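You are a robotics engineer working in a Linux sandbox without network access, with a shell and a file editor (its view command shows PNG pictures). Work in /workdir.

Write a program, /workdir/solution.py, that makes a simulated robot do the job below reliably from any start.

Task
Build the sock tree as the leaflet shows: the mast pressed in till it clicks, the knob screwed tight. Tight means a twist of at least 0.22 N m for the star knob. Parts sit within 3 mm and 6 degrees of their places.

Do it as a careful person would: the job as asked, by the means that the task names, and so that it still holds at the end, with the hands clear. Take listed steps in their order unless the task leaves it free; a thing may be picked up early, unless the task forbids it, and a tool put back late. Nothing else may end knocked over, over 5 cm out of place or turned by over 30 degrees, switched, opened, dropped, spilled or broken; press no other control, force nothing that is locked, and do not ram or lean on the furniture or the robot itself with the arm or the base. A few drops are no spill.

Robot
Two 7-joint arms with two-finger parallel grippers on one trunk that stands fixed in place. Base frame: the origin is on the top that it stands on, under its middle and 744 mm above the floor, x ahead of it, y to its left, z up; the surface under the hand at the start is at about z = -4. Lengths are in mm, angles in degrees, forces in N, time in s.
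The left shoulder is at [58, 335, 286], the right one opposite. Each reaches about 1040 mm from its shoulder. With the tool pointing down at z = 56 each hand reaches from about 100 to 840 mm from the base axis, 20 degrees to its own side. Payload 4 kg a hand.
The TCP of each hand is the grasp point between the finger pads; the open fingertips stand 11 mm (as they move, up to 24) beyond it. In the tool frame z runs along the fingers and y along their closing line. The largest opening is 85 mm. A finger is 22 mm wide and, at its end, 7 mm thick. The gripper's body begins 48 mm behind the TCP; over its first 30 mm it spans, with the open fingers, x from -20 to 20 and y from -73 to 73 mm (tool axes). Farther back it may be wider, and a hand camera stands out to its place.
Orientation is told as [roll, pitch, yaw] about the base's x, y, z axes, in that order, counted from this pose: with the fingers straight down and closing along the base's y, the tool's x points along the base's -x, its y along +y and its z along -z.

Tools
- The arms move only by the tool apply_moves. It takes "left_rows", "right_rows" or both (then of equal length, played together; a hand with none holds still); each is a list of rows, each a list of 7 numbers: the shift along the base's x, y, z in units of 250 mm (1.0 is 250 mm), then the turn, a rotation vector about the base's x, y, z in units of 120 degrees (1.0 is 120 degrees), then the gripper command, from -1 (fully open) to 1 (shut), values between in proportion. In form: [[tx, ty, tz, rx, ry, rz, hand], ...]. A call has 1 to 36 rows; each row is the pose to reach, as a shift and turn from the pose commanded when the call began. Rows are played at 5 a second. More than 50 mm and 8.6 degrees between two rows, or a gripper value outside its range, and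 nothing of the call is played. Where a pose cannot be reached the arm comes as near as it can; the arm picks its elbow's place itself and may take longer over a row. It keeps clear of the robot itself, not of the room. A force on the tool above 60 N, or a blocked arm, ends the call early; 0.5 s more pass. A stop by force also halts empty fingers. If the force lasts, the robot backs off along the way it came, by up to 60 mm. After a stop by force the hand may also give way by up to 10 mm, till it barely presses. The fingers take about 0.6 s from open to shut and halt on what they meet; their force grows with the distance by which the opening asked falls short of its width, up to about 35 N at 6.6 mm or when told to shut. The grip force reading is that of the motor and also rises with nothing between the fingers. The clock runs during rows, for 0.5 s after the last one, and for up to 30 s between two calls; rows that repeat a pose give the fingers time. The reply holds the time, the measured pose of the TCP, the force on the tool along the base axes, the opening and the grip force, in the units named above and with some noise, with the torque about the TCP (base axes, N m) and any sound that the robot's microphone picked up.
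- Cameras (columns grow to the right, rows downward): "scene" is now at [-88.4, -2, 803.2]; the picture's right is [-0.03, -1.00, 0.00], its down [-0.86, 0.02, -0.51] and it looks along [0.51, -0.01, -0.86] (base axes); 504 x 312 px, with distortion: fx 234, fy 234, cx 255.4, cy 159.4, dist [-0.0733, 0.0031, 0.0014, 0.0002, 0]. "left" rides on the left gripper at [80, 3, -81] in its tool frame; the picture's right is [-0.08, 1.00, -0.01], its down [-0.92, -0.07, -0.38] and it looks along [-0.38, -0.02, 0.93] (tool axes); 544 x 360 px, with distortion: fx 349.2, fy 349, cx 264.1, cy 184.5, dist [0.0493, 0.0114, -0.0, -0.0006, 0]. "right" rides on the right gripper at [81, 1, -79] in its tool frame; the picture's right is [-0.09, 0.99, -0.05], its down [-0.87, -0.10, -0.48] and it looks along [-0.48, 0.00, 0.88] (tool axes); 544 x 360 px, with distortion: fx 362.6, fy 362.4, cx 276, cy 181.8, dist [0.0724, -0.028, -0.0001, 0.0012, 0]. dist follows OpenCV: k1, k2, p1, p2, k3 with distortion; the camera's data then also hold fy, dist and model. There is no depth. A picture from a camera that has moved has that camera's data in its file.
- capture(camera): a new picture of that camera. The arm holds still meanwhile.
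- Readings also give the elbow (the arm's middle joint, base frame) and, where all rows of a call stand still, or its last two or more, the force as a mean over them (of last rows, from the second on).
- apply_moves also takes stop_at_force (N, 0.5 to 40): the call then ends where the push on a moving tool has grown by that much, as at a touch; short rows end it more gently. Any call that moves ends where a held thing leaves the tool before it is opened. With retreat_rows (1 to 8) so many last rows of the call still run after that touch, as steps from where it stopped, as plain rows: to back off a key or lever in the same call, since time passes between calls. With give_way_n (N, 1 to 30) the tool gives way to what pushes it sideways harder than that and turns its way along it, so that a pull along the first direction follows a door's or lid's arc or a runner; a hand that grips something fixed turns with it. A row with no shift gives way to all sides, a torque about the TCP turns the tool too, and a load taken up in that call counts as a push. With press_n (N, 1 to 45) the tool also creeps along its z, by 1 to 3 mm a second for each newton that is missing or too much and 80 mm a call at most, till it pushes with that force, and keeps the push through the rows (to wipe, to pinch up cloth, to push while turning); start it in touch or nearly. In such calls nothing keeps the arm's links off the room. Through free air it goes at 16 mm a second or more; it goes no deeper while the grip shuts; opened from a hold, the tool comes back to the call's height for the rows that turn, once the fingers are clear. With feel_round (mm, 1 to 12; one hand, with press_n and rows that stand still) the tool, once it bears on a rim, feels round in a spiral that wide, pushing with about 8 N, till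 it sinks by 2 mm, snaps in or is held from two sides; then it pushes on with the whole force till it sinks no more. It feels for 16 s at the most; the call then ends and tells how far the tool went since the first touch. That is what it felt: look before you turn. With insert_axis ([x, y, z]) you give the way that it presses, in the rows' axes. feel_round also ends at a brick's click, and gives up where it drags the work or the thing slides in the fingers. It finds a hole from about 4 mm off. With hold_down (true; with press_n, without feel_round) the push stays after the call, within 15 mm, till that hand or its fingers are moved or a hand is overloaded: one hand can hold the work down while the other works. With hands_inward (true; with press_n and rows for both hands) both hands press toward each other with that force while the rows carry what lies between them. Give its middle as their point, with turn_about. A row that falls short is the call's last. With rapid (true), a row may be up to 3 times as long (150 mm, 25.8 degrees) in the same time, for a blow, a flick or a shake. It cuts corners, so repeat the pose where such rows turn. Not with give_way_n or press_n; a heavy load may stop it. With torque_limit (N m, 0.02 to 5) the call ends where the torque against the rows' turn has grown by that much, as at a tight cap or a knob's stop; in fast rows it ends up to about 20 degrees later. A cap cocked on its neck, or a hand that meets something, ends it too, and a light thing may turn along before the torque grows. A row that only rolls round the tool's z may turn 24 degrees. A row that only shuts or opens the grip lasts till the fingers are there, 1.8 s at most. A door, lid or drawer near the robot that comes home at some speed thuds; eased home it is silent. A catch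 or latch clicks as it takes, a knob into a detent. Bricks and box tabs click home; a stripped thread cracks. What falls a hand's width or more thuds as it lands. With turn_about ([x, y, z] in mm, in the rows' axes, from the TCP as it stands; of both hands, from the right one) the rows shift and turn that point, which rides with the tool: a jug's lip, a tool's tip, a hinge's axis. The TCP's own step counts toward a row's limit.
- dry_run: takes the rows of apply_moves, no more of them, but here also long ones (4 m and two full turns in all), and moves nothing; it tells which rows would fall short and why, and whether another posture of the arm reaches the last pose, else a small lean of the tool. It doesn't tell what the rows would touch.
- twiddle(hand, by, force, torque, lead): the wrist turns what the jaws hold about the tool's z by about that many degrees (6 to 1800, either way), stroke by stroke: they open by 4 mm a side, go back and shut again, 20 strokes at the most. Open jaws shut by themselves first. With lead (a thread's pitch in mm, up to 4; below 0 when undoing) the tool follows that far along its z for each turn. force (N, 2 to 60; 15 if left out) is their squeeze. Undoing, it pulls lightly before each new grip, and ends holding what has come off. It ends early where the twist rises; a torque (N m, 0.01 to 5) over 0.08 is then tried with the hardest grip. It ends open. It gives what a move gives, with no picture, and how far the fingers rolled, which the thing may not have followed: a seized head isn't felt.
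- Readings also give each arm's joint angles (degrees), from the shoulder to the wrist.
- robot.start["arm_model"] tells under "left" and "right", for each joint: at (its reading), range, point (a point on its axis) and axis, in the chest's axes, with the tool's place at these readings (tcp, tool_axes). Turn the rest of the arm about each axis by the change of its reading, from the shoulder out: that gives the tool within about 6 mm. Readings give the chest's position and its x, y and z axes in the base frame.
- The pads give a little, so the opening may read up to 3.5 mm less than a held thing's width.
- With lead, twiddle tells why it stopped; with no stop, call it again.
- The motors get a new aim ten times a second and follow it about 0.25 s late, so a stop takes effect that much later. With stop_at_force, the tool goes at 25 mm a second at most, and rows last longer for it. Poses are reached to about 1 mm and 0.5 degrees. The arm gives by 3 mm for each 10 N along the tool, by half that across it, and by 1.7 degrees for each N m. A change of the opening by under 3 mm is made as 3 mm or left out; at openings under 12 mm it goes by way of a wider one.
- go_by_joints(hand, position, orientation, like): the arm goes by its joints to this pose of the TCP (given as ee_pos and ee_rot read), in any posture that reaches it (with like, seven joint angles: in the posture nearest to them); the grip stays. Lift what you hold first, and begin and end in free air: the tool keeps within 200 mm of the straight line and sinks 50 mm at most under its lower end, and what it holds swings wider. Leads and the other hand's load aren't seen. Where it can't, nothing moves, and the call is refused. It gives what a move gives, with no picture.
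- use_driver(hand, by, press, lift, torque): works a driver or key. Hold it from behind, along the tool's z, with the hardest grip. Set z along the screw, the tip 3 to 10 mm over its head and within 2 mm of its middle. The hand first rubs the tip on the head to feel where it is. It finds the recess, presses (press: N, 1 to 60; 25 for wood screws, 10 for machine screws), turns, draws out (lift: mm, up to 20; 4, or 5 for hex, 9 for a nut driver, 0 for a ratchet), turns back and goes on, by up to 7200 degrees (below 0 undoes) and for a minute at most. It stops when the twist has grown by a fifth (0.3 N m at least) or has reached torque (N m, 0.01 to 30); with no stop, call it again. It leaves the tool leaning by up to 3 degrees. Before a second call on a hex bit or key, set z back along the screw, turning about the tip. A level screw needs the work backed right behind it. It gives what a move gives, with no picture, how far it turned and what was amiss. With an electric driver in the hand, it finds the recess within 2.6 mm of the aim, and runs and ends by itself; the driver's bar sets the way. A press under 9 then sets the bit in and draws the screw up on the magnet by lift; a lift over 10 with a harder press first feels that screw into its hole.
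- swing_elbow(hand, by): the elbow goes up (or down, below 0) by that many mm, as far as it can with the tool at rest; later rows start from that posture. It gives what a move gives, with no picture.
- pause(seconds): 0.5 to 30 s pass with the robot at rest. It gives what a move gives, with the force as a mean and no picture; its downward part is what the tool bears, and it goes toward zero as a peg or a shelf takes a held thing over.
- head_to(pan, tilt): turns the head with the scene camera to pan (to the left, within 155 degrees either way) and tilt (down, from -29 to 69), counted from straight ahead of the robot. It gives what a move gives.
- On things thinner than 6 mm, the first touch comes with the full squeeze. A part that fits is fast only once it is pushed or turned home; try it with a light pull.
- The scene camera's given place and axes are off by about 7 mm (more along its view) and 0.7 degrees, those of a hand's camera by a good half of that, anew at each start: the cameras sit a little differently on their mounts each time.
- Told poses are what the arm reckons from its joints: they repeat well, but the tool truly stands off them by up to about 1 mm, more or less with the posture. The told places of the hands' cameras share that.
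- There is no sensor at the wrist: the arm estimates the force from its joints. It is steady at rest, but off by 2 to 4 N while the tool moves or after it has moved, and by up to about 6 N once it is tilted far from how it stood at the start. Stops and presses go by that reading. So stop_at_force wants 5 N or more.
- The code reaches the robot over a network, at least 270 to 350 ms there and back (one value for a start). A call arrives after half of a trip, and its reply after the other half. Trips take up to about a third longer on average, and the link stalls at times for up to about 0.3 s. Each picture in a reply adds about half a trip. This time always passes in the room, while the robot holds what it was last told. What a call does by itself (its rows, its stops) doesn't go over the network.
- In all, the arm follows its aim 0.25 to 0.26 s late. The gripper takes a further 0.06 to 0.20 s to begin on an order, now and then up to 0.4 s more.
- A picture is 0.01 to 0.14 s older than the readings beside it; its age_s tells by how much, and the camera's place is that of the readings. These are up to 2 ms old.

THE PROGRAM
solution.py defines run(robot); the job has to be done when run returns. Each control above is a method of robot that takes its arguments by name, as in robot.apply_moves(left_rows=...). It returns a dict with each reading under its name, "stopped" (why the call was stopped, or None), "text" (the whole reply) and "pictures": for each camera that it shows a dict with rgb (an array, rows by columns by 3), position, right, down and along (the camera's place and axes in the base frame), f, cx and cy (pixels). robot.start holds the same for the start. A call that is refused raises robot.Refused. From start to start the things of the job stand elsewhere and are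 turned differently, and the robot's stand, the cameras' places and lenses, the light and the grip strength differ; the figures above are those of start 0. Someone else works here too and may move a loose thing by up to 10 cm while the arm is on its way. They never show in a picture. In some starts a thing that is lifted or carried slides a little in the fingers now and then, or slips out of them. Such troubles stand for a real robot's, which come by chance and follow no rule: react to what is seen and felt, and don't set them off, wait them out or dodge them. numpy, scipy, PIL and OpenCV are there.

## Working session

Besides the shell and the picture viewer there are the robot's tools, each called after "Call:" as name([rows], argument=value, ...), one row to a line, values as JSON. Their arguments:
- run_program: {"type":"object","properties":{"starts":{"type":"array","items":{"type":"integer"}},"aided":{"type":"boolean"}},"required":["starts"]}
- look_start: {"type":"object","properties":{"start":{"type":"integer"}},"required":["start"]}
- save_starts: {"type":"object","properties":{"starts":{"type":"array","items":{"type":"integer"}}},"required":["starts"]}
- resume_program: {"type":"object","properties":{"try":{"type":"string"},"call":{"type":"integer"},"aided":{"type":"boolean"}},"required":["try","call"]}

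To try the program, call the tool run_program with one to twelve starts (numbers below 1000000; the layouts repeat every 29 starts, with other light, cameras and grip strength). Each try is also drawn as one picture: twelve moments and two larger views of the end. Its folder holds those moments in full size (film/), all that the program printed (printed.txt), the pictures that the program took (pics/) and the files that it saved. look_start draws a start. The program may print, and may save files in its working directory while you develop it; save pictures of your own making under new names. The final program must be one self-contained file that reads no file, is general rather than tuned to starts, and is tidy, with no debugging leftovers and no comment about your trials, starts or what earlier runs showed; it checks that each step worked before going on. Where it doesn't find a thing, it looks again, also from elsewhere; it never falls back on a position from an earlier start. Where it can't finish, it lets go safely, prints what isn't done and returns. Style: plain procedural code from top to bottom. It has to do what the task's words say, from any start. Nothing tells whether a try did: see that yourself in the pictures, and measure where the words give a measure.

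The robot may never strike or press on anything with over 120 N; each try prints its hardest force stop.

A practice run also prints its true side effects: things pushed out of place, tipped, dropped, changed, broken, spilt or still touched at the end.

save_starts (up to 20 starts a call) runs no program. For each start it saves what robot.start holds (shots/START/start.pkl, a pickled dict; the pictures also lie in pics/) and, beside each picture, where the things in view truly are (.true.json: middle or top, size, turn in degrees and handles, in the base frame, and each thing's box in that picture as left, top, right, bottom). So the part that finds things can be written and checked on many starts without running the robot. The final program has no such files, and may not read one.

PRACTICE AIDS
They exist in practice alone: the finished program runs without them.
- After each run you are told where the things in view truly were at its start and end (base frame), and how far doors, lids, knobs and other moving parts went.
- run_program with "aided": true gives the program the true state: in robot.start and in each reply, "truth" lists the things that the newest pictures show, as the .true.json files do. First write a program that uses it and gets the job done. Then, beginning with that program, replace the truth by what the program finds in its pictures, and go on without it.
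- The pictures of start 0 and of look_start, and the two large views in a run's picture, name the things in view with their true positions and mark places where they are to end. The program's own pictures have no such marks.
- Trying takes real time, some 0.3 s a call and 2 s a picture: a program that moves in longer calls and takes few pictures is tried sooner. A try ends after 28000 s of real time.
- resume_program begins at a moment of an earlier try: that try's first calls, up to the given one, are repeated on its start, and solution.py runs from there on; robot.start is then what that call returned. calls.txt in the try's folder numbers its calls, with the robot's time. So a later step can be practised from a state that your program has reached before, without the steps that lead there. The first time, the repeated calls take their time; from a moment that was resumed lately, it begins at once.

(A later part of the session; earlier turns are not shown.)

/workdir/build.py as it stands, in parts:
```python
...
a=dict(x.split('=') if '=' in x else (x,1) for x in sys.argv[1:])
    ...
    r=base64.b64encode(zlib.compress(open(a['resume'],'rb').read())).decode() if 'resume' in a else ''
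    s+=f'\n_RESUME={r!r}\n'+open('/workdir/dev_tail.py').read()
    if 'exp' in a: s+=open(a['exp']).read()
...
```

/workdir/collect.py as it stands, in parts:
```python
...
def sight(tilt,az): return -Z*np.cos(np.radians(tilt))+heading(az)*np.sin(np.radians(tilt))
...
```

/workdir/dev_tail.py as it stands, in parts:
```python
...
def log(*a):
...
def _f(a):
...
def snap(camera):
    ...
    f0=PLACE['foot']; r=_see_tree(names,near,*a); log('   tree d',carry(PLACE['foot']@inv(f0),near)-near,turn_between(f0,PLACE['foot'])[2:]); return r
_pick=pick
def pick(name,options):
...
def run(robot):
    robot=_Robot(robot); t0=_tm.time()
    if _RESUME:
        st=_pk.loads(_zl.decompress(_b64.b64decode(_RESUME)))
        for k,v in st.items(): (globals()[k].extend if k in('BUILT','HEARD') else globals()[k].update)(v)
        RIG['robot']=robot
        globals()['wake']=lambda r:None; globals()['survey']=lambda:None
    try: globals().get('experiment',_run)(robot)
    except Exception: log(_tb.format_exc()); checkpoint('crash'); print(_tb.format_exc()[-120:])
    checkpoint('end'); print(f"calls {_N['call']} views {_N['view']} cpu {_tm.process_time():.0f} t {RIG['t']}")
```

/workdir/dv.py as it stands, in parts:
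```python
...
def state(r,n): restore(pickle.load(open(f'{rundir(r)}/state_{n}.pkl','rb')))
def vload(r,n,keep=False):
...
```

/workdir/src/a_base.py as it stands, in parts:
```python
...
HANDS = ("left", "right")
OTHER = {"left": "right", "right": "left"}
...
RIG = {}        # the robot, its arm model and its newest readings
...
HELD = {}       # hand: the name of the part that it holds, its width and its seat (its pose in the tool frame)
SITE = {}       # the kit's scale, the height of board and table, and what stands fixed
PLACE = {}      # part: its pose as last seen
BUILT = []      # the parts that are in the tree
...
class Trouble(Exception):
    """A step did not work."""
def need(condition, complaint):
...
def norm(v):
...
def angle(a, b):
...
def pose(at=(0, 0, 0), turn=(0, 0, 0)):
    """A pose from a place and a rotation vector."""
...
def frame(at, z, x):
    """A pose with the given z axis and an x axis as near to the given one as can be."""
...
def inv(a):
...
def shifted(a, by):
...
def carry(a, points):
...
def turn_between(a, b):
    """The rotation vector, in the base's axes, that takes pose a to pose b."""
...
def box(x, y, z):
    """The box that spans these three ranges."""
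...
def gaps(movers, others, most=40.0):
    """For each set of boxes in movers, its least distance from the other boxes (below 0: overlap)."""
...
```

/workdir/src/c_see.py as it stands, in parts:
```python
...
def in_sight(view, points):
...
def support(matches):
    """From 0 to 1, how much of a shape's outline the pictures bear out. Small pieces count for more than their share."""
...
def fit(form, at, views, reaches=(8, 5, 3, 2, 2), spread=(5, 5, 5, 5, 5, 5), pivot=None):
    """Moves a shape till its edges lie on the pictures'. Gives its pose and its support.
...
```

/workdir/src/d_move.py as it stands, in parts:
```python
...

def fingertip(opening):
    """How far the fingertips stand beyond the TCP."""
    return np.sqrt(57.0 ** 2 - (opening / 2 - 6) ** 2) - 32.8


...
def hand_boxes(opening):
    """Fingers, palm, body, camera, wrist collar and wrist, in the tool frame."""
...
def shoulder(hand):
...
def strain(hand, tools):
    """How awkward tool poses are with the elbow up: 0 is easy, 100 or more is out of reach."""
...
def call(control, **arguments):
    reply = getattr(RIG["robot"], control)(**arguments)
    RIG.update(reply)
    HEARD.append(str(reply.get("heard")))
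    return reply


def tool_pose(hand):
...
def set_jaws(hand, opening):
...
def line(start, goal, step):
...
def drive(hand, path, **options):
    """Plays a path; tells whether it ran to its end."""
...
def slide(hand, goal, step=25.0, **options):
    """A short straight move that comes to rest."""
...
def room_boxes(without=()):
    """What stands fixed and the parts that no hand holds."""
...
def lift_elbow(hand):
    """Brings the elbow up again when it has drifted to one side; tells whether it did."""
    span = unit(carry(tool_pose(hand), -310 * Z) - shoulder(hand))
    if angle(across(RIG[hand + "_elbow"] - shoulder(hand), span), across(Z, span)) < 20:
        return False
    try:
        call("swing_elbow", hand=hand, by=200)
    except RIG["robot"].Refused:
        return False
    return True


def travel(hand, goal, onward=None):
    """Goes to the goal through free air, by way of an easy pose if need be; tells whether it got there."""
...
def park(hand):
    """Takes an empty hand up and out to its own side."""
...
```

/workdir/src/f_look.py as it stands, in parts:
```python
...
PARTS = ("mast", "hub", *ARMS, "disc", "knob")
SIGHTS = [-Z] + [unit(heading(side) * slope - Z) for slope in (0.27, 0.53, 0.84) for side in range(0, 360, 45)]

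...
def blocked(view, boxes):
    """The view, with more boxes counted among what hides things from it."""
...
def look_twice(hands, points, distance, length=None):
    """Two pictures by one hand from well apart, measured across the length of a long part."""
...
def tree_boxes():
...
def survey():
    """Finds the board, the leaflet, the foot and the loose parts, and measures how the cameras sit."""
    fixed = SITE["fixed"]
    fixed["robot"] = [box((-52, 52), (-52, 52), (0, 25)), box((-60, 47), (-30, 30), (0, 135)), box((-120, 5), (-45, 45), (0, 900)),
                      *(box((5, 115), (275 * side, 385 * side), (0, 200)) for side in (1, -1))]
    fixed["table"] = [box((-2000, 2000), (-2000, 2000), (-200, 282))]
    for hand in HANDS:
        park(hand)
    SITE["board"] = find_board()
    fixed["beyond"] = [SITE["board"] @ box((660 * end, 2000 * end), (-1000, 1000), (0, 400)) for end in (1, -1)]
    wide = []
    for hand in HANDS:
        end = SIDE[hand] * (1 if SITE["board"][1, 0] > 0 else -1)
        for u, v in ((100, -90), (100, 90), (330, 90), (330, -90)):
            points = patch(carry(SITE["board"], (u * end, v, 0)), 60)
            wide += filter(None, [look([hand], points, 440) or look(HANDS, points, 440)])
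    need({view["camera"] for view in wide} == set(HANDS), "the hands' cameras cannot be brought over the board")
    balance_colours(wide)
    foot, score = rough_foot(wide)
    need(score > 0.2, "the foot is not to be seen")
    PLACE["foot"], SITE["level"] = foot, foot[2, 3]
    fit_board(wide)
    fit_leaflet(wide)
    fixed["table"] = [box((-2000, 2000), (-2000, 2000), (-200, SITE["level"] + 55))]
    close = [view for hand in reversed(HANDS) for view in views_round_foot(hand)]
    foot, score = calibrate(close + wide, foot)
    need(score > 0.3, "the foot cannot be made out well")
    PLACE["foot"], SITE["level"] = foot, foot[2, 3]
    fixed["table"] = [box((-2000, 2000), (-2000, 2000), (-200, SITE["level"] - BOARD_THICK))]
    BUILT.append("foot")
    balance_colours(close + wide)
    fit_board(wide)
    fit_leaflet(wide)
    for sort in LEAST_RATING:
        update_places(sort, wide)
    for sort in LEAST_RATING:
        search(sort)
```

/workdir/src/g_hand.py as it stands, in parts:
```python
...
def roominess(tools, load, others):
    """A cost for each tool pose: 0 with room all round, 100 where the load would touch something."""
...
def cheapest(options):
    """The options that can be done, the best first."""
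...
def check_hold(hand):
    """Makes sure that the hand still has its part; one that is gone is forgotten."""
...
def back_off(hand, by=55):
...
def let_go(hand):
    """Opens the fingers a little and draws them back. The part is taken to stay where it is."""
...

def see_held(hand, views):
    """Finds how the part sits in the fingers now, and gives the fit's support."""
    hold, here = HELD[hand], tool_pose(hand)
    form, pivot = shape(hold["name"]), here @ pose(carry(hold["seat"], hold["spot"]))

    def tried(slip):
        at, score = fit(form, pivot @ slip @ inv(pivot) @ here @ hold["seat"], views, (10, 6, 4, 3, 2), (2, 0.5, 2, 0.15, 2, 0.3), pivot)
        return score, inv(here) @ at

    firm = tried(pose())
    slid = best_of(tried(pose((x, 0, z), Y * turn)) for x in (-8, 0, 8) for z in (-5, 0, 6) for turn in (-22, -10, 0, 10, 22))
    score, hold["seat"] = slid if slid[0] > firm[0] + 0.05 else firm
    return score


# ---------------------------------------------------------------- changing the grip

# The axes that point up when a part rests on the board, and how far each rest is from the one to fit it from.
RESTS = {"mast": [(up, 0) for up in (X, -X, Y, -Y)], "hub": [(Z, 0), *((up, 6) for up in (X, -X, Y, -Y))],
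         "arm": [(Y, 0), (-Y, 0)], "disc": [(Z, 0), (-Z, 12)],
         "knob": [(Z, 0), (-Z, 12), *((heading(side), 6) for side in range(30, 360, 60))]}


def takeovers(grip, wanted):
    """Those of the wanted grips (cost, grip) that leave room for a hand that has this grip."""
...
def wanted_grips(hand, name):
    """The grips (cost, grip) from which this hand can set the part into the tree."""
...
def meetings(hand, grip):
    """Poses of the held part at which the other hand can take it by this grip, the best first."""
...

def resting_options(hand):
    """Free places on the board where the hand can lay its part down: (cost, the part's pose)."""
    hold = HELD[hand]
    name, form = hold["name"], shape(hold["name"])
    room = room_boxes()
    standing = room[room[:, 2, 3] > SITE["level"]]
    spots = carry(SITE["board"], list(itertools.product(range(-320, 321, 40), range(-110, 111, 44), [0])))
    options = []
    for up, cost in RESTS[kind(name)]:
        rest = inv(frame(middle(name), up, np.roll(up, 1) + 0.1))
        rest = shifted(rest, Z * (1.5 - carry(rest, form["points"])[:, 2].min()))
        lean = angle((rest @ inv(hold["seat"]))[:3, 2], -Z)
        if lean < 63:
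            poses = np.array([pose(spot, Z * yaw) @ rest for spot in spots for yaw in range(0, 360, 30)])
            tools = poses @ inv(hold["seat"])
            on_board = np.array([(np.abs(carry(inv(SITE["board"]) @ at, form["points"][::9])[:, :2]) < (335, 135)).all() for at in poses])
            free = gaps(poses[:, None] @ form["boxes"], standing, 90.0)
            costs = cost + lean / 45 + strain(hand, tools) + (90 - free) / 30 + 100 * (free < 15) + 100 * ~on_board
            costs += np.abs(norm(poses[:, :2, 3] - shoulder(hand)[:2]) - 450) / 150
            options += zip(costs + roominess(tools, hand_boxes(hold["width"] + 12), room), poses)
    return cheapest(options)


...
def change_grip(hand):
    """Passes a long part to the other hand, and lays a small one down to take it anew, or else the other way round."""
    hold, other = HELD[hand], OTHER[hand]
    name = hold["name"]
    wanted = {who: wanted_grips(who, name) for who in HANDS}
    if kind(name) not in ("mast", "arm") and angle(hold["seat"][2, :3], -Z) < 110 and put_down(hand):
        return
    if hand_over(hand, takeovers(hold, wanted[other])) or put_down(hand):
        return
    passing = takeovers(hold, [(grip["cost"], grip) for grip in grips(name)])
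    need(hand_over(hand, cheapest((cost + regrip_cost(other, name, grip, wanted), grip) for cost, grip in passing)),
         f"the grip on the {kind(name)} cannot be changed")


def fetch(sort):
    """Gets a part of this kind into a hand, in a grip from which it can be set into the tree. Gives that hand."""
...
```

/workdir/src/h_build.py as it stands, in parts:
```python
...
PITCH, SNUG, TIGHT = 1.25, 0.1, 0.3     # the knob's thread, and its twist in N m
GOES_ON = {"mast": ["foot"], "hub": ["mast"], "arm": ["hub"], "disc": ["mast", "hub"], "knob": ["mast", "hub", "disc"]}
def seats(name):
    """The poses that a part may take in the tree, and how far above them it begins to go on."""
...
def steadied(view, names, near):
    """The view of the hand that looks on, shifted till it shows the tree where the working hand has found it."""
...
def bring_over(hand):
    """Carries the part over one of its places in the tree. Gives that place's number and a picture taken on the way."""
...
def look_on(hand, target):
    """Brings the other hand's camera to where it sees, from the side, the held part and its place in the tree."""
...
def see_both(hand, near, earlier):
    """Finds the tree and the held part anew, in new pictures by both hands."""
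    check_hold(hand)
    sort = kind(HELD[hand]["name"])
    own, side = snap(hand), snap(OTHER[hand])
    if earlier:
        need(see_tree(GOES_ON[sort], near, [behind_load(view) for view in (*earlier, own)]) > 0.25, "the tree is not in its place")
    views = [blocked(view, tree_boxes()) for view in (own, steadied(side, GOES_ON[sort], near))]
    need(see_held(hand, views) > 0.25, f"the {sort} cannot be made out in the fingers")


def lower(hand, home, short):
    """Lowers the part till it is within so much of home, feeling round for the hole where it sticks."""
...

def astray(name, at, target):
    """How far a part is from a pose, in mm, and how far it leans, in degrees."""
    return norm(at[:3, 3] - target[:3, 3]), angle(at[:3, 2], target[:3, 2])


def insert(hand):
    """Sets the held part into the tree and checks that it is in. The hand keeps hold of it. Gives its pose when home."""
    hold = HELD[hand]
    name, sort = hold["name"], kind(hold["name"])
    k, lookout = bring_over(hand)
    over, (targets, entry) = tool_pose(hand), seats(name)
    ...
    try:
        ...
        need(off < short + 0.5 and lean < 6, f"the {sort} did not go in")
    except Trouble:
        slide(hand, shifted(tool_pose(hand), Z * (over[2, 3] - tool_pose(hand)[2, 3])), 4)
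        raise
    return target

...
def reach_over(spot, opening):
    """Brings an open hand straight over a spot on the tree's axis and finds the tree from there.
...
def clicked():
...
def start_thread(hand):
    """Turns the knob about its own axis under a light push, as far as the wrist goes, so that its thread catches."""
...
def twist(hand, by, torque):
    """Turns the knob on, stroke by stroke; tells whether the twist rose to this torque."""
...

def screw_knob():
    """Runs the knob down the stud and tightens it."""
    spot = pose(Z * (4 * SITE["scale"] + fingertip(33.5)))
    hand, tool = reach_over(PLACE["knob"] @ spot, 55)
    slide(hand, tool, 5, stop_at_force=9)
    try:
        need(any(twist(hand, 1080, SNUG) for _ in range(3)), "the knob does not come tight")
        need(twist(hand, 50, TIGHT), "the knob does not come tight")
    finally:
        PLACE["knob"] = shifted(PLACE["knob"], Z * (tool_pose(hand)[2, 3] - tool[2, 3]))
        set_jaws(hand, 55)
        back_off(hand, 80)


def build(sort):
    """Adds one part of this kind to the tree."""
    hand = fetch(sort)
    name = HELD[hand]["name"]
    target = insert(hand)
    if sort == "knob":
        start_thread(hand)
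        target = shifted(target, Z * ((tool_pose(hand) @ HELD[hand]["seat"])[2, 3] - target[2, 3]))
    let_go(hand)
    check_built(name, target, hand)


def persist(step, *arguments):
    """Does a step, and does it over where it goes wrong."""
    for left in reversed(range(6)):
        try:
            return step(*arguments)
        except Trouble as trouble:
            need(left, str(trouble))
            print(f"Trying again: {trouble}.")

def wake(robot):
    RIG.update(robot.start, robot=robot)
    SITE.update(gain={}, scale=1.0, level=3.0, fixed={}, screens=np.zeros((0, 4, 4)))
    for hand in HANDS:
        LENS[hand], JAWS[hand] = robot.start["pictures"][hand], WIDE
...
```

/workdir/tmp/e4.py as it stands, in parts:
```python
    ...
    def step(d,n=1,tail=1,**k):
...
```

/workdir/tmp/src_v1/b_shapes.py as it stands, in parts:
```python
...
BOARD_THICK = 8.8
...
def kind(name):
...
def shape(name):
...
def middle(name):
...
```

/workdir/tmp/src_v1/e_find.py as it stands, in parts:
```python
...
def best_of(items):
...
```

```bash
cd /workdir && sed -n '/build(knob/,$p' runs/018_start7/log.txt | grep -v "look(\|update_pl\|REFUSED" | cut -c1-200 | head -90
```

```text
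[345 t845] build(knob)
[345 t845]  locate(knob)
[350 t855]    detect(knob, [view126, view127]) -> [[0.48, <[680.6  45.4   8.3] z[-26  97   2] x[-94 -25 -24]>]] 
[350 t855]  options 35 [('13.65', 'left', '[ 0.   0.  13.7]', '100.00'), ('13.81', 'left', '[ 0.   0.  13.7]', '100.00'), ('14.07', 'left', '[ 0.   0.  13.7]', '100.00')]
[350 t855]  CHECKPOINT pick 350
[353 t861]  unmoved(knob, view128) -> True 
[353 t861]  grasp(left, knob, {..}, <[673.1  57.1  25.8] z[ 22   8 -97] x[ 26 -97  -2]>)
[354 t861]   > apply_moves {'stop_at_force': 9} STOP: None  ([672.7, 57.6, 26.3], 'F', [-2.0, -0.8, 0.7], 'M', [0.06, -0.35, 0.01], 'w', 58.0)
[355 t866]   shut 35.6 43.3 [-1.6, -0.4, 0.3]
[355 t866]  -> True
[356 t868]  CHECKPOINT put_down 356
[356 t868]  put_down(left)
[358 t878]   > apply_moves {'stop_at_force': 6} STOP: stopped in row 14 (left hand): the force on the tool changed by as much as was asked; the commanded pose now lies on the row's line, as far along 
[358 t881]   let_go(left)
[360 t885]  -> True
[360 t885]  locate(knob)
[363 t897]   TRAVEL FAILED travel(left, <[ 259.3 -122.7   98.3] z[ 58  48 -66] x[59 31 75]>) [  77.9   37.2    6.5   92.3   19.9   58.  -115.1] None
[363 t897]   CHECKPOINT travel 363
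[363 t897]   TRAVEL FAILED travel(left, <[ 249.1 -102.7  102. ] z[ 65  32 -69] x[ 75 -10  65]>) [  77.9   37.2    6.5   92.3   19.9   58.  -115.1] None
[363 t897]   CHECKPOINT travel 363
[365 t901]    detect(knob, [view129, view130]) -> [[0.53, <[331.2 -48.8  17.7] z[ -9 -99  -7] x[100  -9  -5]>]] 
[365 t901]  options 56 [('9.74', 'left', '[ 0.   0.  13.7]', '100.00'), ('10.36', 'left', '[ 0.   0.  13.7]', '100.00'), ('13.67', 'left', '[ 0.   0.  13.7]', '100.00')]
[365 t901]  CHECKPOINT pick 365
[367 t909]  TRAVEL FAILED travel(left, <[ 319.5 -113.1   61.6] z[ 15  74 -66] x[ 9 65 75]>, <[327.9 -72.4  25.5] z[ 15  74 -66] x[ 9 65 75]>) [ 30.1  20.6  20.8  75.9  -7.1  84.7 -90.5] None
[367 t909]  CHECKPOINT travel 367
[367 t909]  TRAVEL FAILED travel(left, <[ 310.2 -114.2   63.8] z[ 27  71 -65] x[ 9 65 75]>, <[325.1 -75.1  28.2] z[ 27  71 -65] x[ 9 65 75]>) [ 30.1  20.6  20.8  75.9  -7.1  84.7 -90.5] None
[367 t909]  CHECKPOINT travel 367
[369 t915]  unmoved(knob, view131) -> True 
[369 t915]  grasp(left, knob, {..}, <[330.8 -60.   29.9] z[ -7 -18 -98] x[  8  98 -19]>)
[370 t915]   > apply_moves {'stop_at_force': 9} STOP: None  ([331.0, -59.8, 29.8], 'F', [-1.0, 0.8, 0.8], 'M', [-0.11, -0.05, 0.11], 'w', 57.2)
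[371 t920]   shut 35.6 42.9 [-1.0, 1.0, 1.2]
[371 t920]  -> True
[372 t922]  CHECKPOINT put_down 372
[372 t922]  put_down(left)
[374 t932]   > apply_moves {'stop_at_force': 6} STOP: None  ([251.4, -70.5, 30.3], 'F', [-1.2, 1.3, 6.1], 'M', [-0.02, -0.13, -0.04], 'w', 35.6)
[374 t936]   let_go(left)
[376 t939]  -> True
[376 t939]  locate(knob)
[380 t945]    detect(knob, [view132, view133]) -> [[0.57, <[245.1 -79.1  15.6] z[10 99  4] x[-96  11 -24]>]] 
[380 t945]  options 78 [('14.00', 'left', '[ 0.   0.  13.7]', '100.00'), ('14.18', 'left', '[ 0.   0.  13.7]', '100.00'), ('14.63', 'left', '[ 0.   0.  13.7]', '100.00')]
[380 t945]  CHECKPOINT pick 380
[383 t951]  unmoved(knob, view134) -> True 
[383 t951]  grasp(left, knob, {..}, <[241.7 -70.4  32.6] z[ 27  27 -92] x[ -3 -96 -29]>)
[384 t951]   > apply_moves {'stop_at_force': 9} STOP: None  ([242.1, -70.2, 32.3], 'F', [-3.5, -1.7, 0.8], 'M', [0.21, -0.52, -0.09], 'w', 57.2)
[385 t958]   shut 35.6 42.9 [-3.5, -1.5, 1.3]
[385 t958]  -> True
[386 t960]  CHECKPOINT put_down 386
[386 t960]  put_down(left)
[388 t962]   > apply_moves {'stop_at_force': 6} STOP: stopped in row 14 (left hand): the force on the tool changed by as much as was asked; the commanded pose now lies on the row's line, as far along 
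[388 t966]   let_go(left)
[390 t970]  -> True
[390 t970]  locate(knob)
[394 t975]    detect(knob, [view135, view136]) -> [[0.57, <[252.9 -80.8  17.2] z[  8 100   1] x[-99   8   9]>]] 
[394 t975]  options 100 [('8.91', 'right', '[ 0.   0.  13.7]', '100.00'), ('9.14', 'right', '[ 0.   0.  13.7]', '100.00'), ('13.16', 'left', '[ 0.   0.  13.7]', '100.00')]
[394 t975]  CHECKPOINT pick 394
[398 t991]  > swing_elbow {'hand': 'right', 'by': 200} STOP: None {'right hand out of reach, approached as far as the arm can': 'row 1'} ([499.7, -200.0, 340.1], 'F', [-2.4, 0.4, -0.7], 'M', [-0.14, -
[398 t993]  TRAVEL FAILED travel(right, <[244.9 -16.9  69.2] z[ 12 -69 -71] x[ -1  72 -70]>, <[251.8 -54.9  30. ] z[ 12 -69 -71] x[ -1  72 -70]>) [  5.   21.4 -17.3  75.    6.3  84.6  71.2] None
[398 t993]  CHECKPOINT travel 398
[398 t993]  TRAVEL FAILED travel(right, <[245.5 -19.8  66.2] z[ 12 -69 -71] x[ -1  72 -70]>, <[252.3 -57.8  27. ] z[ 12 -69 -71] x[ -1  72 -70]>) [  5.   21.4 -17.3  75.    6.3  84.6  71.2] None
[398 t993]  CHECKPOINT travel 398
[401 t1005]  TRAVEL FAILED travel(left, <[258.4 -86.   83. ] z[ -6  28 -96] x[-10 -96 -27]>, <[254.8 -70.8  30.3] z[ -6  28 -96] x[-10 -96 -27]>) [  2.1  22.  -21.7  74.7   7.8  84.8  72.3] None
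[401 t1005]  CHECKPOINT travel 401
[403 t1010]  unmoved(knob, view137) -> True 
[403 t1010]  grasp(left, knob, {..}, <[255.2 -67.3  30.8] z[  -9    2 -100] x[  -8 -100   -1]>)
[404 t1010]   > apply_moves {'stop_at_force': 9} STOP: None  ([255.4, -67.6, 31.3], 'F', [-0.4, -0.5, 0.5], 'M', [-0.11, 0.04, -0.11], 'w', 57.6)
[405 t1015]   shut 35.6 43.4 [-0.6, -0.3, 0.7]
[405 t1015]  -> True
[406 t1017]  CHECKPOINT put_down 406
[406 t1017]  put_down(left)
[408 t1025]   > apply_moves {'stop_at_force': 6} STOP: stopped in row 14 (left hand): the force on the tool changed by as much as was asked; the commanded pose now lies on the row's line, as far along
[408 t1029]   let_go(left)
[410 t1032]  -> True
[410 t1032]  locate(knob)
[413 t1044]   TRAVEL FAILED travel(left, <[ 259.3 -123.7   97.9] z[ 58  48 -66] x[59 31 75]>) [  65.3   38.2  -13.3   91.6   32.1   62.5 -125.4] None
[413 t1044]   CHECKPOINT travel 413
[413 t1044]   TRAVEL FAILED travel(left, <[ 249.1 -103.7  101.6] z[ 65  32 -69] x[ 75 -10  65]>) [  65.3   38.2  -13.3   91.6   32.1   62.5 -125.4] None
[413 t1044]   CHECKPOINT travel 413
[415 t1048]    detect(knob, [view138, view139]) -> [[0.57, <[333.6 -50.5  16.6] z[  -9 -100    4] x[ 99  -9 -13]>]] 
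[415 t1048]  options 56 [('13.33', 'left', '[ 0.   0.  13.7]', '100.00'), ('13.59', 'left', '[ 0.   0.  13.7]', '100.00'), ('13.85', 'left', '[ 0.   0.  13.7]', '100.00')]
[415 t1048]  CHECKPOINT pick 415
[418 t1053]  unmoved(knob, view140) -> False 
[418 t1053]  TROUBLE the knob has been moved
[418 t1053]  CHECKPOINT trouble 418
[418 t1053] CHECKPOINT build 418
[418 t1053] build(knob)
[418 t1053]  locate(knob)
[421 t1065]   TRAVEL FAILED travel(left, <[ 261.7 -125.    97.8] z[ 58  48 -66] x[59 31 75]>) [  64.1   38.7  -15.2   91.2   33.5   63.  -126.5] None
[421 t1065]   CHECKPOINT travel 421
[421 t1065]   TRAVEL FAILED travel(left, <[ 251.5 -105.   101.5] z[ 65  32 -69] x[ 75 -10  65]>) [  64.1   38.7  -15.2   91.2   33.5   63.  -126.5] None
[421 t1065]   CHECKPOINT travel 421
```

```bash
cd /workdir && cat tmp/ed.py; for s in 0 1 7 8 11 13 17 22; do echo "== $s"; sed -n '/ build(knob/,$p' runs/018_start$s/log.txt | grep "look_on(\|check_built\|twiddle\|astray\|press_n': 5" | sed 's/STOP:.*(\[/ ([/' | cut -c1-150 | tail -9; done
```

```text
def sub(f,a,b):
    f='/workdir/'+f; s=open(f).read(); assert s.count(a)>=1,(f,a); open(f,'w').write(s.replace(a,b))
def fn(f,name,new):
    import re
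    f='/workdir/'+f; s=open(f).read(); a=s.index('def '+name+'('); m=re.search(r'\n\n\n',s[a:]); b=a+m.start()+3 if m else len(s)
    open(f,'w').write(s[:a]+(new.strip('\n')+'\n\n\n' if new else '')+s[b:])
== 0
[312 t700]   look_on(right, <[444.8  -6.5 242.3] z[  0   0 100] x[90 44  0]>)
[325 t720]   astray(knob, <[445.   -7.  250.5] z[ -1   1 100] x[90 44  1]>, <[445.2  -6.9 242.2] z[  0   0 100] x[90 44  0]>) -> [8.30, 0.80] 
[326 t720]  > apply_moves {'press_n': 5, 'torque_limit': 0.3, 'turn_about': [0.001947326500555846, -0.0766963696688645, -25.1363783721836]}  ([445.1, 
[328 t737]  check_built(knob, <[445.2  -6.9 249.4] z[  0   0 100] x[90 44  0]>, right)
[330 t737]   astray(knob, <[445.5  -8.3 249. ] z[  0   0 100] x[89 45  0]>, <[445.2  -6.9 249.4] z[  0   0 100] x[90 44  0]>) -> [1.47, 0.23] 
[336 t755]  > twiddle {'hand': 'right', 'by': 1080, 'lead': 1.25, 'torque': 0.1}  ([444.9, -7.1, 273.7], 'F', [1.8, -2.2, 0.4], 'M', [0.41, 0.32, 0.21
[337 t820]  > twiddle {'hand': 'right', 'by': 1080, 'lead': 1.25, 'torque': 0.1}  ([443.9, -7.0, 270.6], 'F', [1.4, -1.5, 1.4], 'M', [0.35, 0.11, 0.12
[338 t881]  > twiddle {'hand': 'right', 'by': 1080, 'lead': 1.25, 'torque': 0.1}  ([444.4, -6.9, 267.6], 'F', [0.3, -1.7, 0.7], 'M', [0.34, 0.23, 0.07
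[339 t960]  > twiddle {'hand': 'right', 'by': 50, 'lead': 1.25, 'torque': 0.3}  ([444.5, -7.1, 267.6], 'F', [2.5, -2.5, 0.9], 'M', [0.53, 0.43, 0.07],
== 1
[339 t773]   look_on(right, <[411.5 -33.5 230.8] z[  0   0 100] x[91 41  0]>)
[352 t790]   astray(knob, <[411.4 -33.3 237.6] z[  0   1 100] x[92 40  0]>, <[411.2 -32.9 230.9] z[  0   0 100] x[91 41  0]>) -> [6.72, 0.37] 
[353 t790]  > apply_moves {'press_n': 5, 'torque_limit': 0.3, 'turn_about': [0.7032837335272006, 0.04513354066077113, -31.040882647725]}  ([411.1, -33
[355 t803]  check_built(knob, <[411.2 -32.9 236.8] z[  0   0 100] x[91 41  0]>, right)
[357 t803]   astray(knob, <[411.  -32.8 236.8] z[ -1  -1 100] x[93 37  1]>, <[411.2 -32.9 236.8] z[  0   0 100] x[91 41  0]>) -> [0.19, 0.78] 
[363 t816]  > twiddle {'hand': 'right', 'by': 1080, 'lead': 1.25, 'torque': 0.1}  ([410.6, -33.6, 261.8], 'F', [-1.0, -0.2, -0.1], 'M', [0.33, -0.06, 
[364 t878]  > twiddle {'hand': 'right', 'by': 1080, 'lead': 1.25, 'torque': 0.1}  ([410.9, -33.3, 259.7], 'F', [-0.1, -0.9, -0.9], 'M', [0.13, 0.05, 0
[365 t937]  > twiddle {'hand': 'right', 'by': 1080, 'lead': 1.25, 'torque': 0.1}  ([410.7, -33.8, 258.4], 'F', [0.3, 0.0, -0.4], 'M', [0.27, 0.2, 0.31
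[366 t987]  > twiddle {'hand': 'right', 'by': 50, 'lead': 1.25, 'torque': 0.3}  ([410.7, -33.6, 258.3], 'F', [0.2, -0.1, -1.1], 'M', [0.12, 0.19, 0.16
== 7
[443 t1125]   look_on(left, <[ 499.8 -120.2  251.1] z[  0   0 100] x[-99 -12   0]>)
[457 t1143]   astray(knob, <[ 499.7 -120.6  258.6] z[  0   1 100] x[-99 -13   1]>, <[ 500.1 -120.4  251.3] z[  0   0 100] x[-99 -13   0]>) -> [7.30, 0
[458 t1143]  > apply_moves {'press_n': 5, 'torque_limit': 0.3, 'turn_about': [-0.7521163940036786, -0.9107555428202971, -27.80450917788312]}  ([499.2,
[460 t1158]  check_built(knob, <[ 500.1 -120.4  257.4] z[  0   0 100] x[-99 -13   0]>, left)
[462 t1158]   astray(knob, <[ 500.  -120.5  257.9] z[  0   0 100] x[-99 -13   0]>, <[ 500.1 -120.4  257.4] z[  0   0 100] x[-99 -13   0]>) -> [0.47, 0
[468 t1175]  > twiddle {'hand': 'right', 'by': 1080, 'lead': 1.25, 'torque': 0.1}  ([499.9, -120.6, 281.5], 'F', [-1.8, 0.5, -0.6], 'M', [-0.17, -0.25
[469 t1242]  > twiddle {'hand': 'right', 'by': 1080, 'lead': 1.25, 'torque': 0.1}  ([499.7, -119.6, 279.8], 'F', [-0.1, 0.5, -1.1], 'M', [-0.04, -0.14
[470 t1303]  > twiddle {'hand': 'right', 'by': 1080, 'lead': 1.25, 'torque': 0.1}  ([499.4, -120.0, 279.6], 'F', [-0.7, -0.1, -1.3], 'M', [-0.04, -0.2
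[471 t1341]  > twiddle {'hand': 'right', 'by': 50, 'lead': 1.25, 'torque': 0.3}  ([499.3, -119.8, 279.6], 'F', [-1.1, -1.4, -0.8], 'M', [0.12, -0.25, 
== 8
[315 t763]   look_on(left, <[501.5  -5.7 246.7] z[  0   0 100] x[-61  79   0]>)
[328 t780]   astray(knob, <[500.8  -5.4 256.4] z[  0   0 100] x[-61  79   0]>, <[501.1  -5.7 247. ] z[  0   0 100] x[-61  79   0]>) -> [9.45, 0.17] 
[329 t780]  > apply_moves {'press_n': 5, 'torque_limit': 0.3, 'turn_about': [0.2316513807737124, 0.6005196751275594, -26.699795896042644]}  ([501.3, -
[331 t795]  check_built(knob, <[501.1  -5.7 255.4] z[  0   0 100] x[-61  79   0]>, left)
[333 t795]   astray(knob, <[500.8  -5.8 255.5] z[ -1   0 100] x[-62  79  -1]>, <[501.1  -5.7 255.4] z[  0   0 100] x[-61  79   0]>) -> [0.43, 0.51] 
[339 t813]  > twiddle {'hand': 'right', 'by': 1080, 'lead': 1.25, 'torque': 0.1}  ([501.7, -5.6, 279.3], 'F', [-0.1, 1.0, 0.8], 'M', [-0.24, 0.03, -0.
[340 t875]  > twiddle {'hand': 'right', 'by': 1080, 'lead': 1.25, 'torque': 0.1}  ([501.2, -5.3, 276.5], 'F', [-0.4, 0.9, 0.5], 'M', [-0.13, -0.05, 0.
[341 t936]  > twiddle {'hand': 'right', 'by': 1080, 'lead': 1.25, 'torque': 0.1}  ([501.5, -5.8, 274.3], 'F', [0.6, 0.6, -0.3], 'M', [-0.22, 0.17, -0.
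== 11
[339 t809]   look_on(right, <[534.7  23.7 228.5] z[  0   0 100] x[30 95  0]>)
[353 t828]   astray(knob, <[534.6  23.9 235.2] z[  0   0 100] x[29 96  0]>, <[534.6  23.9 228.6] z[  0   0 100] x[29 96  0]>) -> [6.62, 0.01] 
[354 t828]  > apply_moves {'press_n': 5, 'torque_limit': 0.3, 'turn_about': [-0.7554257887715039, 0.5575692915173214, -31.184043124580967]}  ([533.5, 
[356 t838]  check_built(knob, <[534.6  23.9 235. ] z[  0   0 100] x[29 96  0]>, right)
[358 t838]   astray(knob, <[534.4  24.  234.9] z[  0   0 100] x[29 96  0]>, <[534.6  23.9 235. ] z[  0   0 100] x[29 96  0]>) -> [0.26, 0.27] 
[365 t855]  > twiddle {'hand': 'left', 'by': 1080, 'lead': 1.25, 'torque': 0.1}  ([534.8, 24.2, 259.4], 'F', [-2.1, 1.0, -0.6], 'M', [-0.31, -0.27, -0
[366 t918]  > twiddle {'hand': 'left', 'by': 1080, 'lead': 1.25, 'torque': 0.1}  ([534.9, 24.2, 257.7], 'F', [0.0, 2.4, 0.6], 'M', [-0.45, 0.04, -0.04
[367 t978]  > twiddle {'hand': 'left', 'by': 1080, 'lead': 1.25, 'torque': 0.1}  ([534.2, 23.6, 257.0], 'F', [-0.5, -0.6, 0.6], 'M', [0.0, -0.09, -0.0
[368 t1030]  > twiddle {'hand': 'left', 'by': 50, 'lead': 1.25, 'torque': 0.3}  ([534.0, 23.7, 257.0], 'F', [-1.7, -0.8, 1.2], 'M', [0.0, -0.26, -0.16
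== 13
[365 t837]   look_on(left, <[554.2 -59.3 236. ] z[  0   0 100] x[-48  88   0]>)
[379 t856]   astray(knob, <[553.9 -59.  244.9] z[ -1  -2 100] x[-47  88   1]>, <[554.1 -59.3 236.3] z[  0   0 100] x[-48  88   0]>) -> [8.64, 1.55] 
[380 t856]  > apply_moves {'press_n': 5, 'torque_limit': 0.3, 'turn_about': [-0.7334949362931411, -0.4235464686253039, -25.807752468608555]}  ([554.0,
[382 t870]  check_built(knob, <[554.1 -59.3 244.2] z[  0   0 100] x[-48  88   0]>, left)
[384 t870]   astray(knob, <[553.5 -59.5 243.9] z[  2   0 100] x[-47  88   1]>, <[554.1 -59.3 244.2] z[  0   0 100] x[-48  88   0]>) -> [0.69, 0.95] 
[390 t888]  > twiddle {'hand': 'right', 'by': 1080, 'lead': 1.25, 'torque': 0.1}  ([553.3, -59.3, 268.8], 'F', [1.1, 0.0, -1.2], 'M', [-0.02, 0.04, -0
[391 t950]  > twiddle {'hand': 'right', 'by': 1080, 'lead': 1.25, 'torque': 0.1}  ([554.0, -59.1, 266.7], 'F', [0.5, 0.1, -2.1], 'M', [0.08, -0.04, -0
[392 t1010]  > twiddle {'hand': 'right', 'by': 1080, 'lead': 1.25, 'torque': 0.1}  ([554.6, -59.0, 265.6], 'F', [-0.4, -1.2, -0.3], 'M', [0.22, -0.22,
== 17
[325 t758]   look_on(left, <[560.2  87.1 239.8] z[  0   0 100] x[-100   10    0]>)
[338 t777]   astray(knob, <[560.8  86.7 246.5] z[ -1  -2 100] x[-99  10  -1]>, <[560.6  86.8 240.4] z[  0   0 100] x[-99  10   0]>) -> [6.04, 1.09] 
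[339 t777]  > apply_moves {'press_n': 5, 'torque_limit': 0.3, 'turn_about': [1.7267140783714012, 1.274365794864309, -26.14979080371313]}  ([560.7, 85.
[341 t791]  check_built(knob, <[560.6  86.8 245.5] z[  0   0 100] x[-99  10   0]>, left)
[343 t791]   astray(knob, <[559.6  87.4 245.4] z[ -1  -2 100] x[-99  10  -1]>, <[560.6  86.8 245.5] z[  0   0 100] x[-99  10   0]>) -> [1.15, 1.09] 
[349 t808]  > twiddle {'hand': 'left', 'by': 1080, 'lead': 1.25, 'torque': 0.1}  ([559.9, 86.3, 269.5], 'F', [0.2, -0.6, -0.9], 'M', [0.08, -0.03, -0.
[350 t873]  > twiddle {'hand': 'left', 'by': 1080, 'lead': 1.25, 'torque': 0.1}  ([559.4, 86.2, 267.8], 'F', [0.7, -0.2, -1.6], 'M', [-0.03, 0.02, -0.
[351 t942]  > twiddle {'hand': 'left', 'by': 50, 'lead': 1.25, 'torque': 0.3}  ([559.5, 86.1, 268.0], 'F', [1.4, 0.0, -0.3], 'M', [0.08, 0.11, -0.15],
== 22
[317 t793]   look_on(left, <[494.2 -38.1 231.6] z[  0   0 100] x[-69  72   0]>)
[330 t810]   astray(knob, <[494.4 -37.9 238.4] z[  1   1 100] x[-70  72   0]>, <[494.  -37.5 231.6] z[  0   0 100] x[-69  73   0]>) -> [6.87, 0.67] 
[331 t810]  > apply_moves {'press_n': 5, 'torque_limit': 0.3, 'turn_about': [-0.6275616139693625, -0.32824832191456466, -26.952801803958607]}  ([494.1
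[333 t830]  check_built(knob, <[494.  -37.5 237.7] z[  0   0 100] x[-69  73   0]>, left)
[335 t830]   astray(knob, <[494.5 -37.9 238.1] z[  0   0 100] x[-69  73   0]>, <[494.  -37.5 237.7] z[  0   0 100] x[-69  73   0]>) -> [0.71, 0.24] 
[341 t849]  > twiddle {'hand': 'right', 'by': 1080, 'lead': 1.25, 'torque': 0.1}  ([494.3, -38.4, 261.7], 'F', [-0.2, 1.6, 1.5], 'M', [0.01, 0.03, -0.
[342 t912]  > twiddle {'hand': 'right', 'by': 1080, 'lead': 1.25, 'torque': 0.1}  ([494.5, -38.4, 259.2], 'F', [-0.7, 1.4, -0.2], 'M', [-0.04, 0.04, -
[343 t972]  > twiddle {'hand': 'right', 'by': 1080, 'lead': 1.25, 'torque': 0.1}  ([494.1, -37.9, 258.5], 'F', [-1.1, 1.0, -1.2], 'M', [-0.17, -0.03, 
[344 t1015]  > twiddle {'hand': 'right', 'by': 50, 'lead': 1.25, 'torque': 0.3}  ([494.2, -37.8, 258.4], 'F', [-2.6, 0.3, 0.1], 'M', [0.11, -0.36, 0.0
```

```bash
cd /workdir && cat > tmp/p1.py <<'EOF'
from tmp.ed import *
# --- refusals
sub('src/d_move.py','''    reply = getattr(RIG["robot"], control)(**arguments)
    RIG.update(reply)''','''    try:
        reply = getattr(RIG["robot"], control)(**arguments)
    except RIG["robot"].Refused as refusal:
        raise Trouble(f"the robot refused a move ({refusal})")
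    RIG.update(reply)''')
sub('src/d_move.py','''    except RIG["robot"].Refused:
        return False''','''    except Trouble:
        return False''')
# --- slid fit may not hide
fn('src/g_hand.py','see_held','''
def see_held(hand, views):
    """Finds how the part sits in the fingers now, and gives the fit's support.

    A fit that has the part slid counts for less where it also has more of it out of sight.
    """
    hold, here = HELD[hand], tool_pose(hand)
    form, pivot = shape(hold["name"]), here @ pose(carry(hold["seat"], hold["spot"]))
    before = here @ hold["seat"]

    def shown(at):
        return 0.01 + sum(in_sight(view, carry(at, form["points"])).mean() for view in views)

    def tried(slip):
        start = pivot @ slip @ inv(pivot) @ before
        at, score = fit(form, start, views, (10, 6, 4, 3, 2), (2, 0.5, 2, 0.15, 2, 0.3), pivot)
        return score * min(1, shown(at) / shown(before)) ** 0.5, inv(here) @ at

    firm = tried(pose())
    slid = best_of(tried(pose((x, 0, z), Y * turn)) for x in (-8, 0, 8) for z in (-5, 0, 6) for turn in (-22, -10, 0, 10, 22))
    score, hold["seat"] = slid if slid[0] > firm[0] + 0.05 else firm
    return score
''')
fn('src/g_hand.py','resting_options','''
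def resting_options(hand, rests):
    """Free places on the board where the hand can lay its part down in one of these rests: (cost, the part's pose).

    A part that is not yet upright there has to lie so that a hand can come at its top face.
    """
    hold = HELD[hand]
    name, form = hold["name"], shape(hold["name"])
    room, fingers = room_boxes(), hand_boxes(hold["width"] + 12)
    standing = room[room[:, 2, 3] > SITE["level"]]
    spots = carry(SITE["board"], list(itertools.product(range(-320, 321, 40), range(-110, 111, 44), [0])))
    options = []
    for up, cost in rests:
        rest = inv(frame(middle(name), up, np.roll(up, 1) + 0.1))
        rest = shifted(rest, Z * (1.5 - carry(rest, form["points"])[:, 2].min()))
        lean = angle((rest @ inv(hold["seat"]))[:3, 2], -Z)
        if lean < 63:
            poses = np.array([pose(spot, Z * yaw) @ rest for spot in spots for yaw in range(0, 360, 30)])
            tools = poses @ inv(hold["seat"])
            spans = np.array([np.abs(carry(inv(SITE["board"]) @ at, form["points"][::9])).max(0)[:2] for at in poses])
            free = gaps(poses[:, None] @ form["boxes"], standing, 90.0)
            costs = cost + lean / 45 + (90 - free) / 30 + 100 * (free < 15) + 100 * (spans > (335, 135)).any(1)
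            costs += np.abs(norm(poses[:, :2, 3] - shoulder(hand)[:2]) - 450) / 150
            costs += strain(hand, tools) + roominess(tools, fingers, room)
            if cost and not up[2]:
                onward = [poses @ frame(middle(name) + 20 * (up + Z), -up - Z, x) for x in (Z, -Z)]
                costs += np.min([strain(who, tool) + roominess(tool, fingers, room) for who in HANDS for tool in onward], 0).clip(0, 5)
            options += zip(costs, poses)
    return cheapest(options)
''')
fn('src/g_hand.py','put_down','''
def put_down(hand, upright=False):
    """Lays the part on a free place of the board; tells whether it did."""
    park(OTHER[hand])
    rests = RESTS[kind(HELD[hand]["name"])]
    for _, at in resting_options(hand, rests[:1] if upright else rests)[:40:4]:
        tool = at @ inv(HELD[hand]["seat"])
        arrived = travel(hand, shifted(tool, 35 * Z), tool)
        check_hold(hand)
        if arrived:
            slide(hand, shifted(tool, -2 * Z), 3, stop_at_force=6)
            let_go(hand)
            return True
    return False
''')
sub('src/g_hand.py','''    """Passes a long part to the other hand, and lays a small one down to take it anew, or else the other way round."""''',
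'''    """Stands a small part upright to take it anew, or passes a part to the other hand, or lays it down another way."""''')
sub('src/g_hand.py','''and angle(hold["seat"][2, :3], -Z) < 110 and put_down(hand):''','''and put_down(hand, upright=True):''')

# --- building
fn('src/h_build.py','insert','''
def insert(hand, k, lookout):
    """Sets the held part into its place of this number and checks that it is in. The hand keeps hold of it."""
    hold = HELD[hand]
    name, sort = hold["name"], kind(hold["name"])
    targets, entry = seats(name)
    near, short = targets[k][:3, 3] + entry / 2 * Z, {"mast": 5, "knob": entry + 1.5}.get(sort, 3)
    need(look_on(hand, targets[k]), f"the other hand cannot see the {sort}")
    for height in (entry + 7, entry + 3):
        see_both(hand, near, [lookout])
        target = seats(name)[0][k]
        home = target @ inv(hold["seat"])
        drive(hand, line(tool_pose(hand), shifted(home, Z * max(tool_pose(hand)[2, 3] - home[2, 3], height)), 5))
        slide(hand, shifted(home, height * Z), 5, stop_at_force=7)
    lower(hand, home, short)
    see_both(hand, near, [])
    off, lean = astray(tool_pose(hand) @ hold["seat"], target)
    need(off < short + 0.5 and lean < 6, f"the {sort} did not go in")
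''')
sub('src/h_build.py','def astray(name, at, target):','def astray(at, target):')
fn('src/h_build.py','check_built','''
def seen_in_place(name, target, views):
    """The part's pose, where the views show it at this place in the tree; else None."""
    views = [blocked(steadied(view, GOES_ON[kind(name)], target[:3, 3]), tree_boxes()) for view in views]
    at, score = fit(shape(name), target, views, (12, 8, 5, 3, 2), (1, 1, 1, 2, 2, 2), pivot=target)
    off, lean = astray(at, target)
    return at if score > 0.2 and off < 5 and lean < 8 else None


def check_built(name, target):
    """Makes sure that a part stands in its place without the fingers, looking again from elsewhere if in doubt."""
    PLACE[name] = target
    at = seen_in_place(name, target, [snap(hand) for hand in HANDS])
    if at is None:
        views = look_twice(HANDS, carry(target, shape(name)["points"][::15]), 260)
        at = seen_in_place(name, target, views) if views else None
    if at is None:
        SITE["lost at"] = PLACE.pop(name)[:3, 3]
        raise Trouble(f"the {kind(name)} did not stay in its place")
    PLACE[name] = at if kind(name) == "arm" else target
    BUILT.append(name)
''')
fn('src/h_build.py','screw_knob','''
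def screw_knob():
    """Runs the knob down the stud and tightens it on the disc."""
    spot = pose(Z * (4 * SITE["scale"] + fingertip(33.5)))
    hand, tool = reach_over(PLACE["knob"] @ spot, 55)
    slide(hand, tool, 5, stop_at_force=9)
    tight = any(twist(hand, 720, SNUG) for _ in range(5)) and twist(hand, 50, TIGHT)
    seat = seats("knob")[0][0]
    height = PLACE["knob"][2, 3] + tool_pose(hand)[2, 3] - tool[2, 3] - seat[2, 3]
    PLACE["knob"] = shifted(seat, Z * max(height, 0))
    set_jaws(hand, 55)
    back_off(hand, 80)
    need(tight, "the knob does not come tight")
    need(height < 3, "the knob sticks above the disc")
''')
fn('src/h_build.py','build','''
def build(sort):
    """Adds one part of this kind to the tree. One that slips out right over its place may have dropped into it."""
    hand = fetch(sort)
    name = HELD[hand]["name"]
    k, lookout = bring_over(hand)
    over, height = tool_pose(hand), seats(name)[1] if sort == "knob" else 0
    try:
        insert(hand, k, lookout)
        if sort == "knob":
            start_thread(hand)
            height = (tool_pose(hand) @ HELD[hand]["seat"])[2, 3] - seats(name)[0][k][2, 3]
        let_go(hand)
    except Trouble:
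        if hand in HELD:
            slide(hand, shifted(tool_pose(hand), Z * (over[2, 3] - tool_pose(hand)[2, 3])), 4)
            raise
        back_off(hand)
    check_built(name, shifted(seats(name)[0][k], height * Z))
''')
fn('src/h_build.py','run','''
def clear_away(hand):
    """Lays down what the hand may still hold, if need be right where it is, and parks the hand."""
    if hand in HELD and not put_down(hand):
        slide(hand, shifted(tool_pose(hand), Z * (SITE["level"] - tool_pose(hand)[2, 3])), 5, stop_at_force=6)
        let_go(hand)
    park(hand)


def run(robot):
    wake(robot)
    steps = [("find the parts", survey), ("set the mast in", build, "mast"), ("press it home", press_mast),
             *((f"fit {part}", build, kind(part)) for part in PARTS[1:]), ("screw the knob tight", screw_knob)]
    try:
        while steps:
            persist(*steps[0][1:])
            del steps[0]
        print("The sock tree is built.")
    except Trouble as trouble:
        print(f"Stopped: {trouble}. Not done: {', '.join(step[0] for step in steps)}.")
    for hand in sorted(HANDS, key=lambda hand: hand not in HELD):
        try:
            persist(clear_away, hand)
        except Trouble as trouble:
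            print(f"The {hand} hand is not parked: {trouble}.")
''')
EOF
./py tmp/p1.py; cat py; grep -n "def survey" -A6 src/f_look.py
```

```text
#!/bin/bash
cd /workdir; OMP_NUM_THREADS=1 OPENBLAS_NUM_THREADS=1 PYTHONPATH=/workdir:$PYTHONPATH exec python3 "$@"
125:def survey():
126-    """Finds the board, the leaflet, the foot and the loose parts, and measures how the cameras sit."""
127-    fixed = SITE["fixed"]
128-    fixed["robot"] = [box((-52, 52), (-52, 52), (0, 25)), box((-60, 47), (-30, 30), (0, 135)), box((-120, 5), (-45, 45), (0, 900)),
129-                      *(box((5, 115), (275 * side, 385 * side), (0, 200)) for side in (1, -1))]
130-    fixed["table"] = [box((-2000, 2000), (-2000, 2000), (-200, 282))]
131-    for hand in HANDS:
```

```bash
cd /workdir && cat > tmp/p2.py <<'EOF'
from tmp.ed import *
sub('src/f_look.py','''    fixed["robot"] = [box((-52, 52), (-52, 52), (0, 25)), box((-60, 47), (-30, 30), (0, 135)), box((-120, 5), (-45, 45), (0, 900)),
                      *(box((5, 115), (275 * side, 385 * side), (0, 200)) for side in (1, -1))]
    fixed["table"] = [box((-2000, 2000), (-2000, 2000), (-200, 282))]
    for hand in HANDS:
        park(hand)
''','''    for hand in HANDS:
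        park(hand)
    keep_above(UNSEEN)
''')
sub('src/f_look.py','''    fixed["table"] = [box((-2000, 2000), (-2000, 2000), (-200, SITE["level"] + 55))]''','''    keep_above(SITE["level"] + 55)''')
sub('src/f_look.py','''    fixed["table"] = [box((-2000, 2000), (-2000, 2000), (-200, SITE["level"] - BOARD_THICK))]
    BUILT.append("foot")''','''    keep_above(SITE["level"] - BOARD_THICK)
    BUILT[:] = ["foot"]''')
sub('src/f_look.py','''    fixed = SITE["fixed"]
''','')
sub('src/f_look.py','''    fixed["beyond"] =''','''    SITE["fixed"]["beyond"] =''')
sub('src/f_look.py','''def survey():''','''def keep_above(height):
    SITE["fixed"]["table"] = [box((-2000, 2000), (-2000, 2000), (-200, height))]


def survey():''')
sub('src/f_look.py','''SIGHTS = [-Z]''','''UNSEEN = 282    # the hands stay above this height while it is not known what stands on the table
SIGHTS = [-Z]''')
sub('src/h_build.py','''fixed={}, screens=np.zeros((0, 4, 4)))
''','''fixed={"trunk": TRUNK}, screens=np.zeros((0, 4, 4)))
    keep_above(UNSEEN)
''')
sub('src/d_move.py','''def fingertip(opening):''','''TRUNK = [box((-52, 52), (-52, 52), (0, 25)), box((-60, 47), (-30, 30), (0, 135)), box((-120, 5), (-45, 45), (0, 900)),
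         box((5, 115), (275, 385), (0, 200)), box((5, 115), (-385, -275), (0, 200))]


def fingertip(opening):''')
sub('dev_tail.py',"globals()['wake']=lambda r:None; globals()['survey']=lambda:None",
"""globals()['wake']=lambda r:None
        skip=[len(BUILT)+clicked()]; _p=persist
        def _persist(*a):
            skip[0]-=1
            if skip[0]<0: return _p(*a)
        globals()['persist']=_persist""")
sub('dev_tail.py',"_pick=pick","""_fit=fit
def fit(*a,**k):
    r=_fit(*a,**k); _N['score']=r[1]; return r
_sip=seen_in_place
def seen_in_place(*a):
    r=_sip(*a); log('   inplace',a[0],_f(_N['score']),r is not None); return r
_pick=pick""")
EOF
./py tmp/p2.py; ./build.py; cat > tmp/t30.py <<'EOF'
from dv import *
v1=vload('018_start7',27); v2=vload('018_start7',28)
near=np.array([499.4,-120.4,31.2]); s0=HELD['right']['seat']
views=[blocked(v,tree_boxes()) for v in (v1,steadied(v2,['foot'],near))]
print(see_held('right',views),turn_between(s0,HELD['right']['seat']))
import time
state('018_start7',356); t=time.time()
o=resting_options('left',RESTS['knob']); print(len(o),[(round(c,1),a[:3,3],a[:3,2]) for c,a in o[:3]],time.time()-t)
w=takeovers(HELD['left'],wanted_grips('right','knob')); print(len(w),[c for c,_ in w[:4]],[len(meetings('left',g)) for _,g in w[:4]])
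EOF
./py tmp/t30.py
```

```text
1958 lines
0.4021611593726731 [ 0.   0.  -0.1]
187 [(np.float64(7.5), array([255.5, -79.3,  16.9]), array([-0.4,  0.9, -0. ])), (np.float64(7.5), array([295.2, -74.3,  16.9]), array([-0.4,  0.9, -0. ])), (np.float64(7.5), array([215.8, -84.3,  16.9]), array([-0.4,  0.9, -0. ]))] 2.3646087646484375
4 [np.float64(2.959662631082364), np.float64(2.9596626310823644), np.float64(3.053194944868575), np.float64(3.053194944868575)] [80, 98, 99, 81]
```

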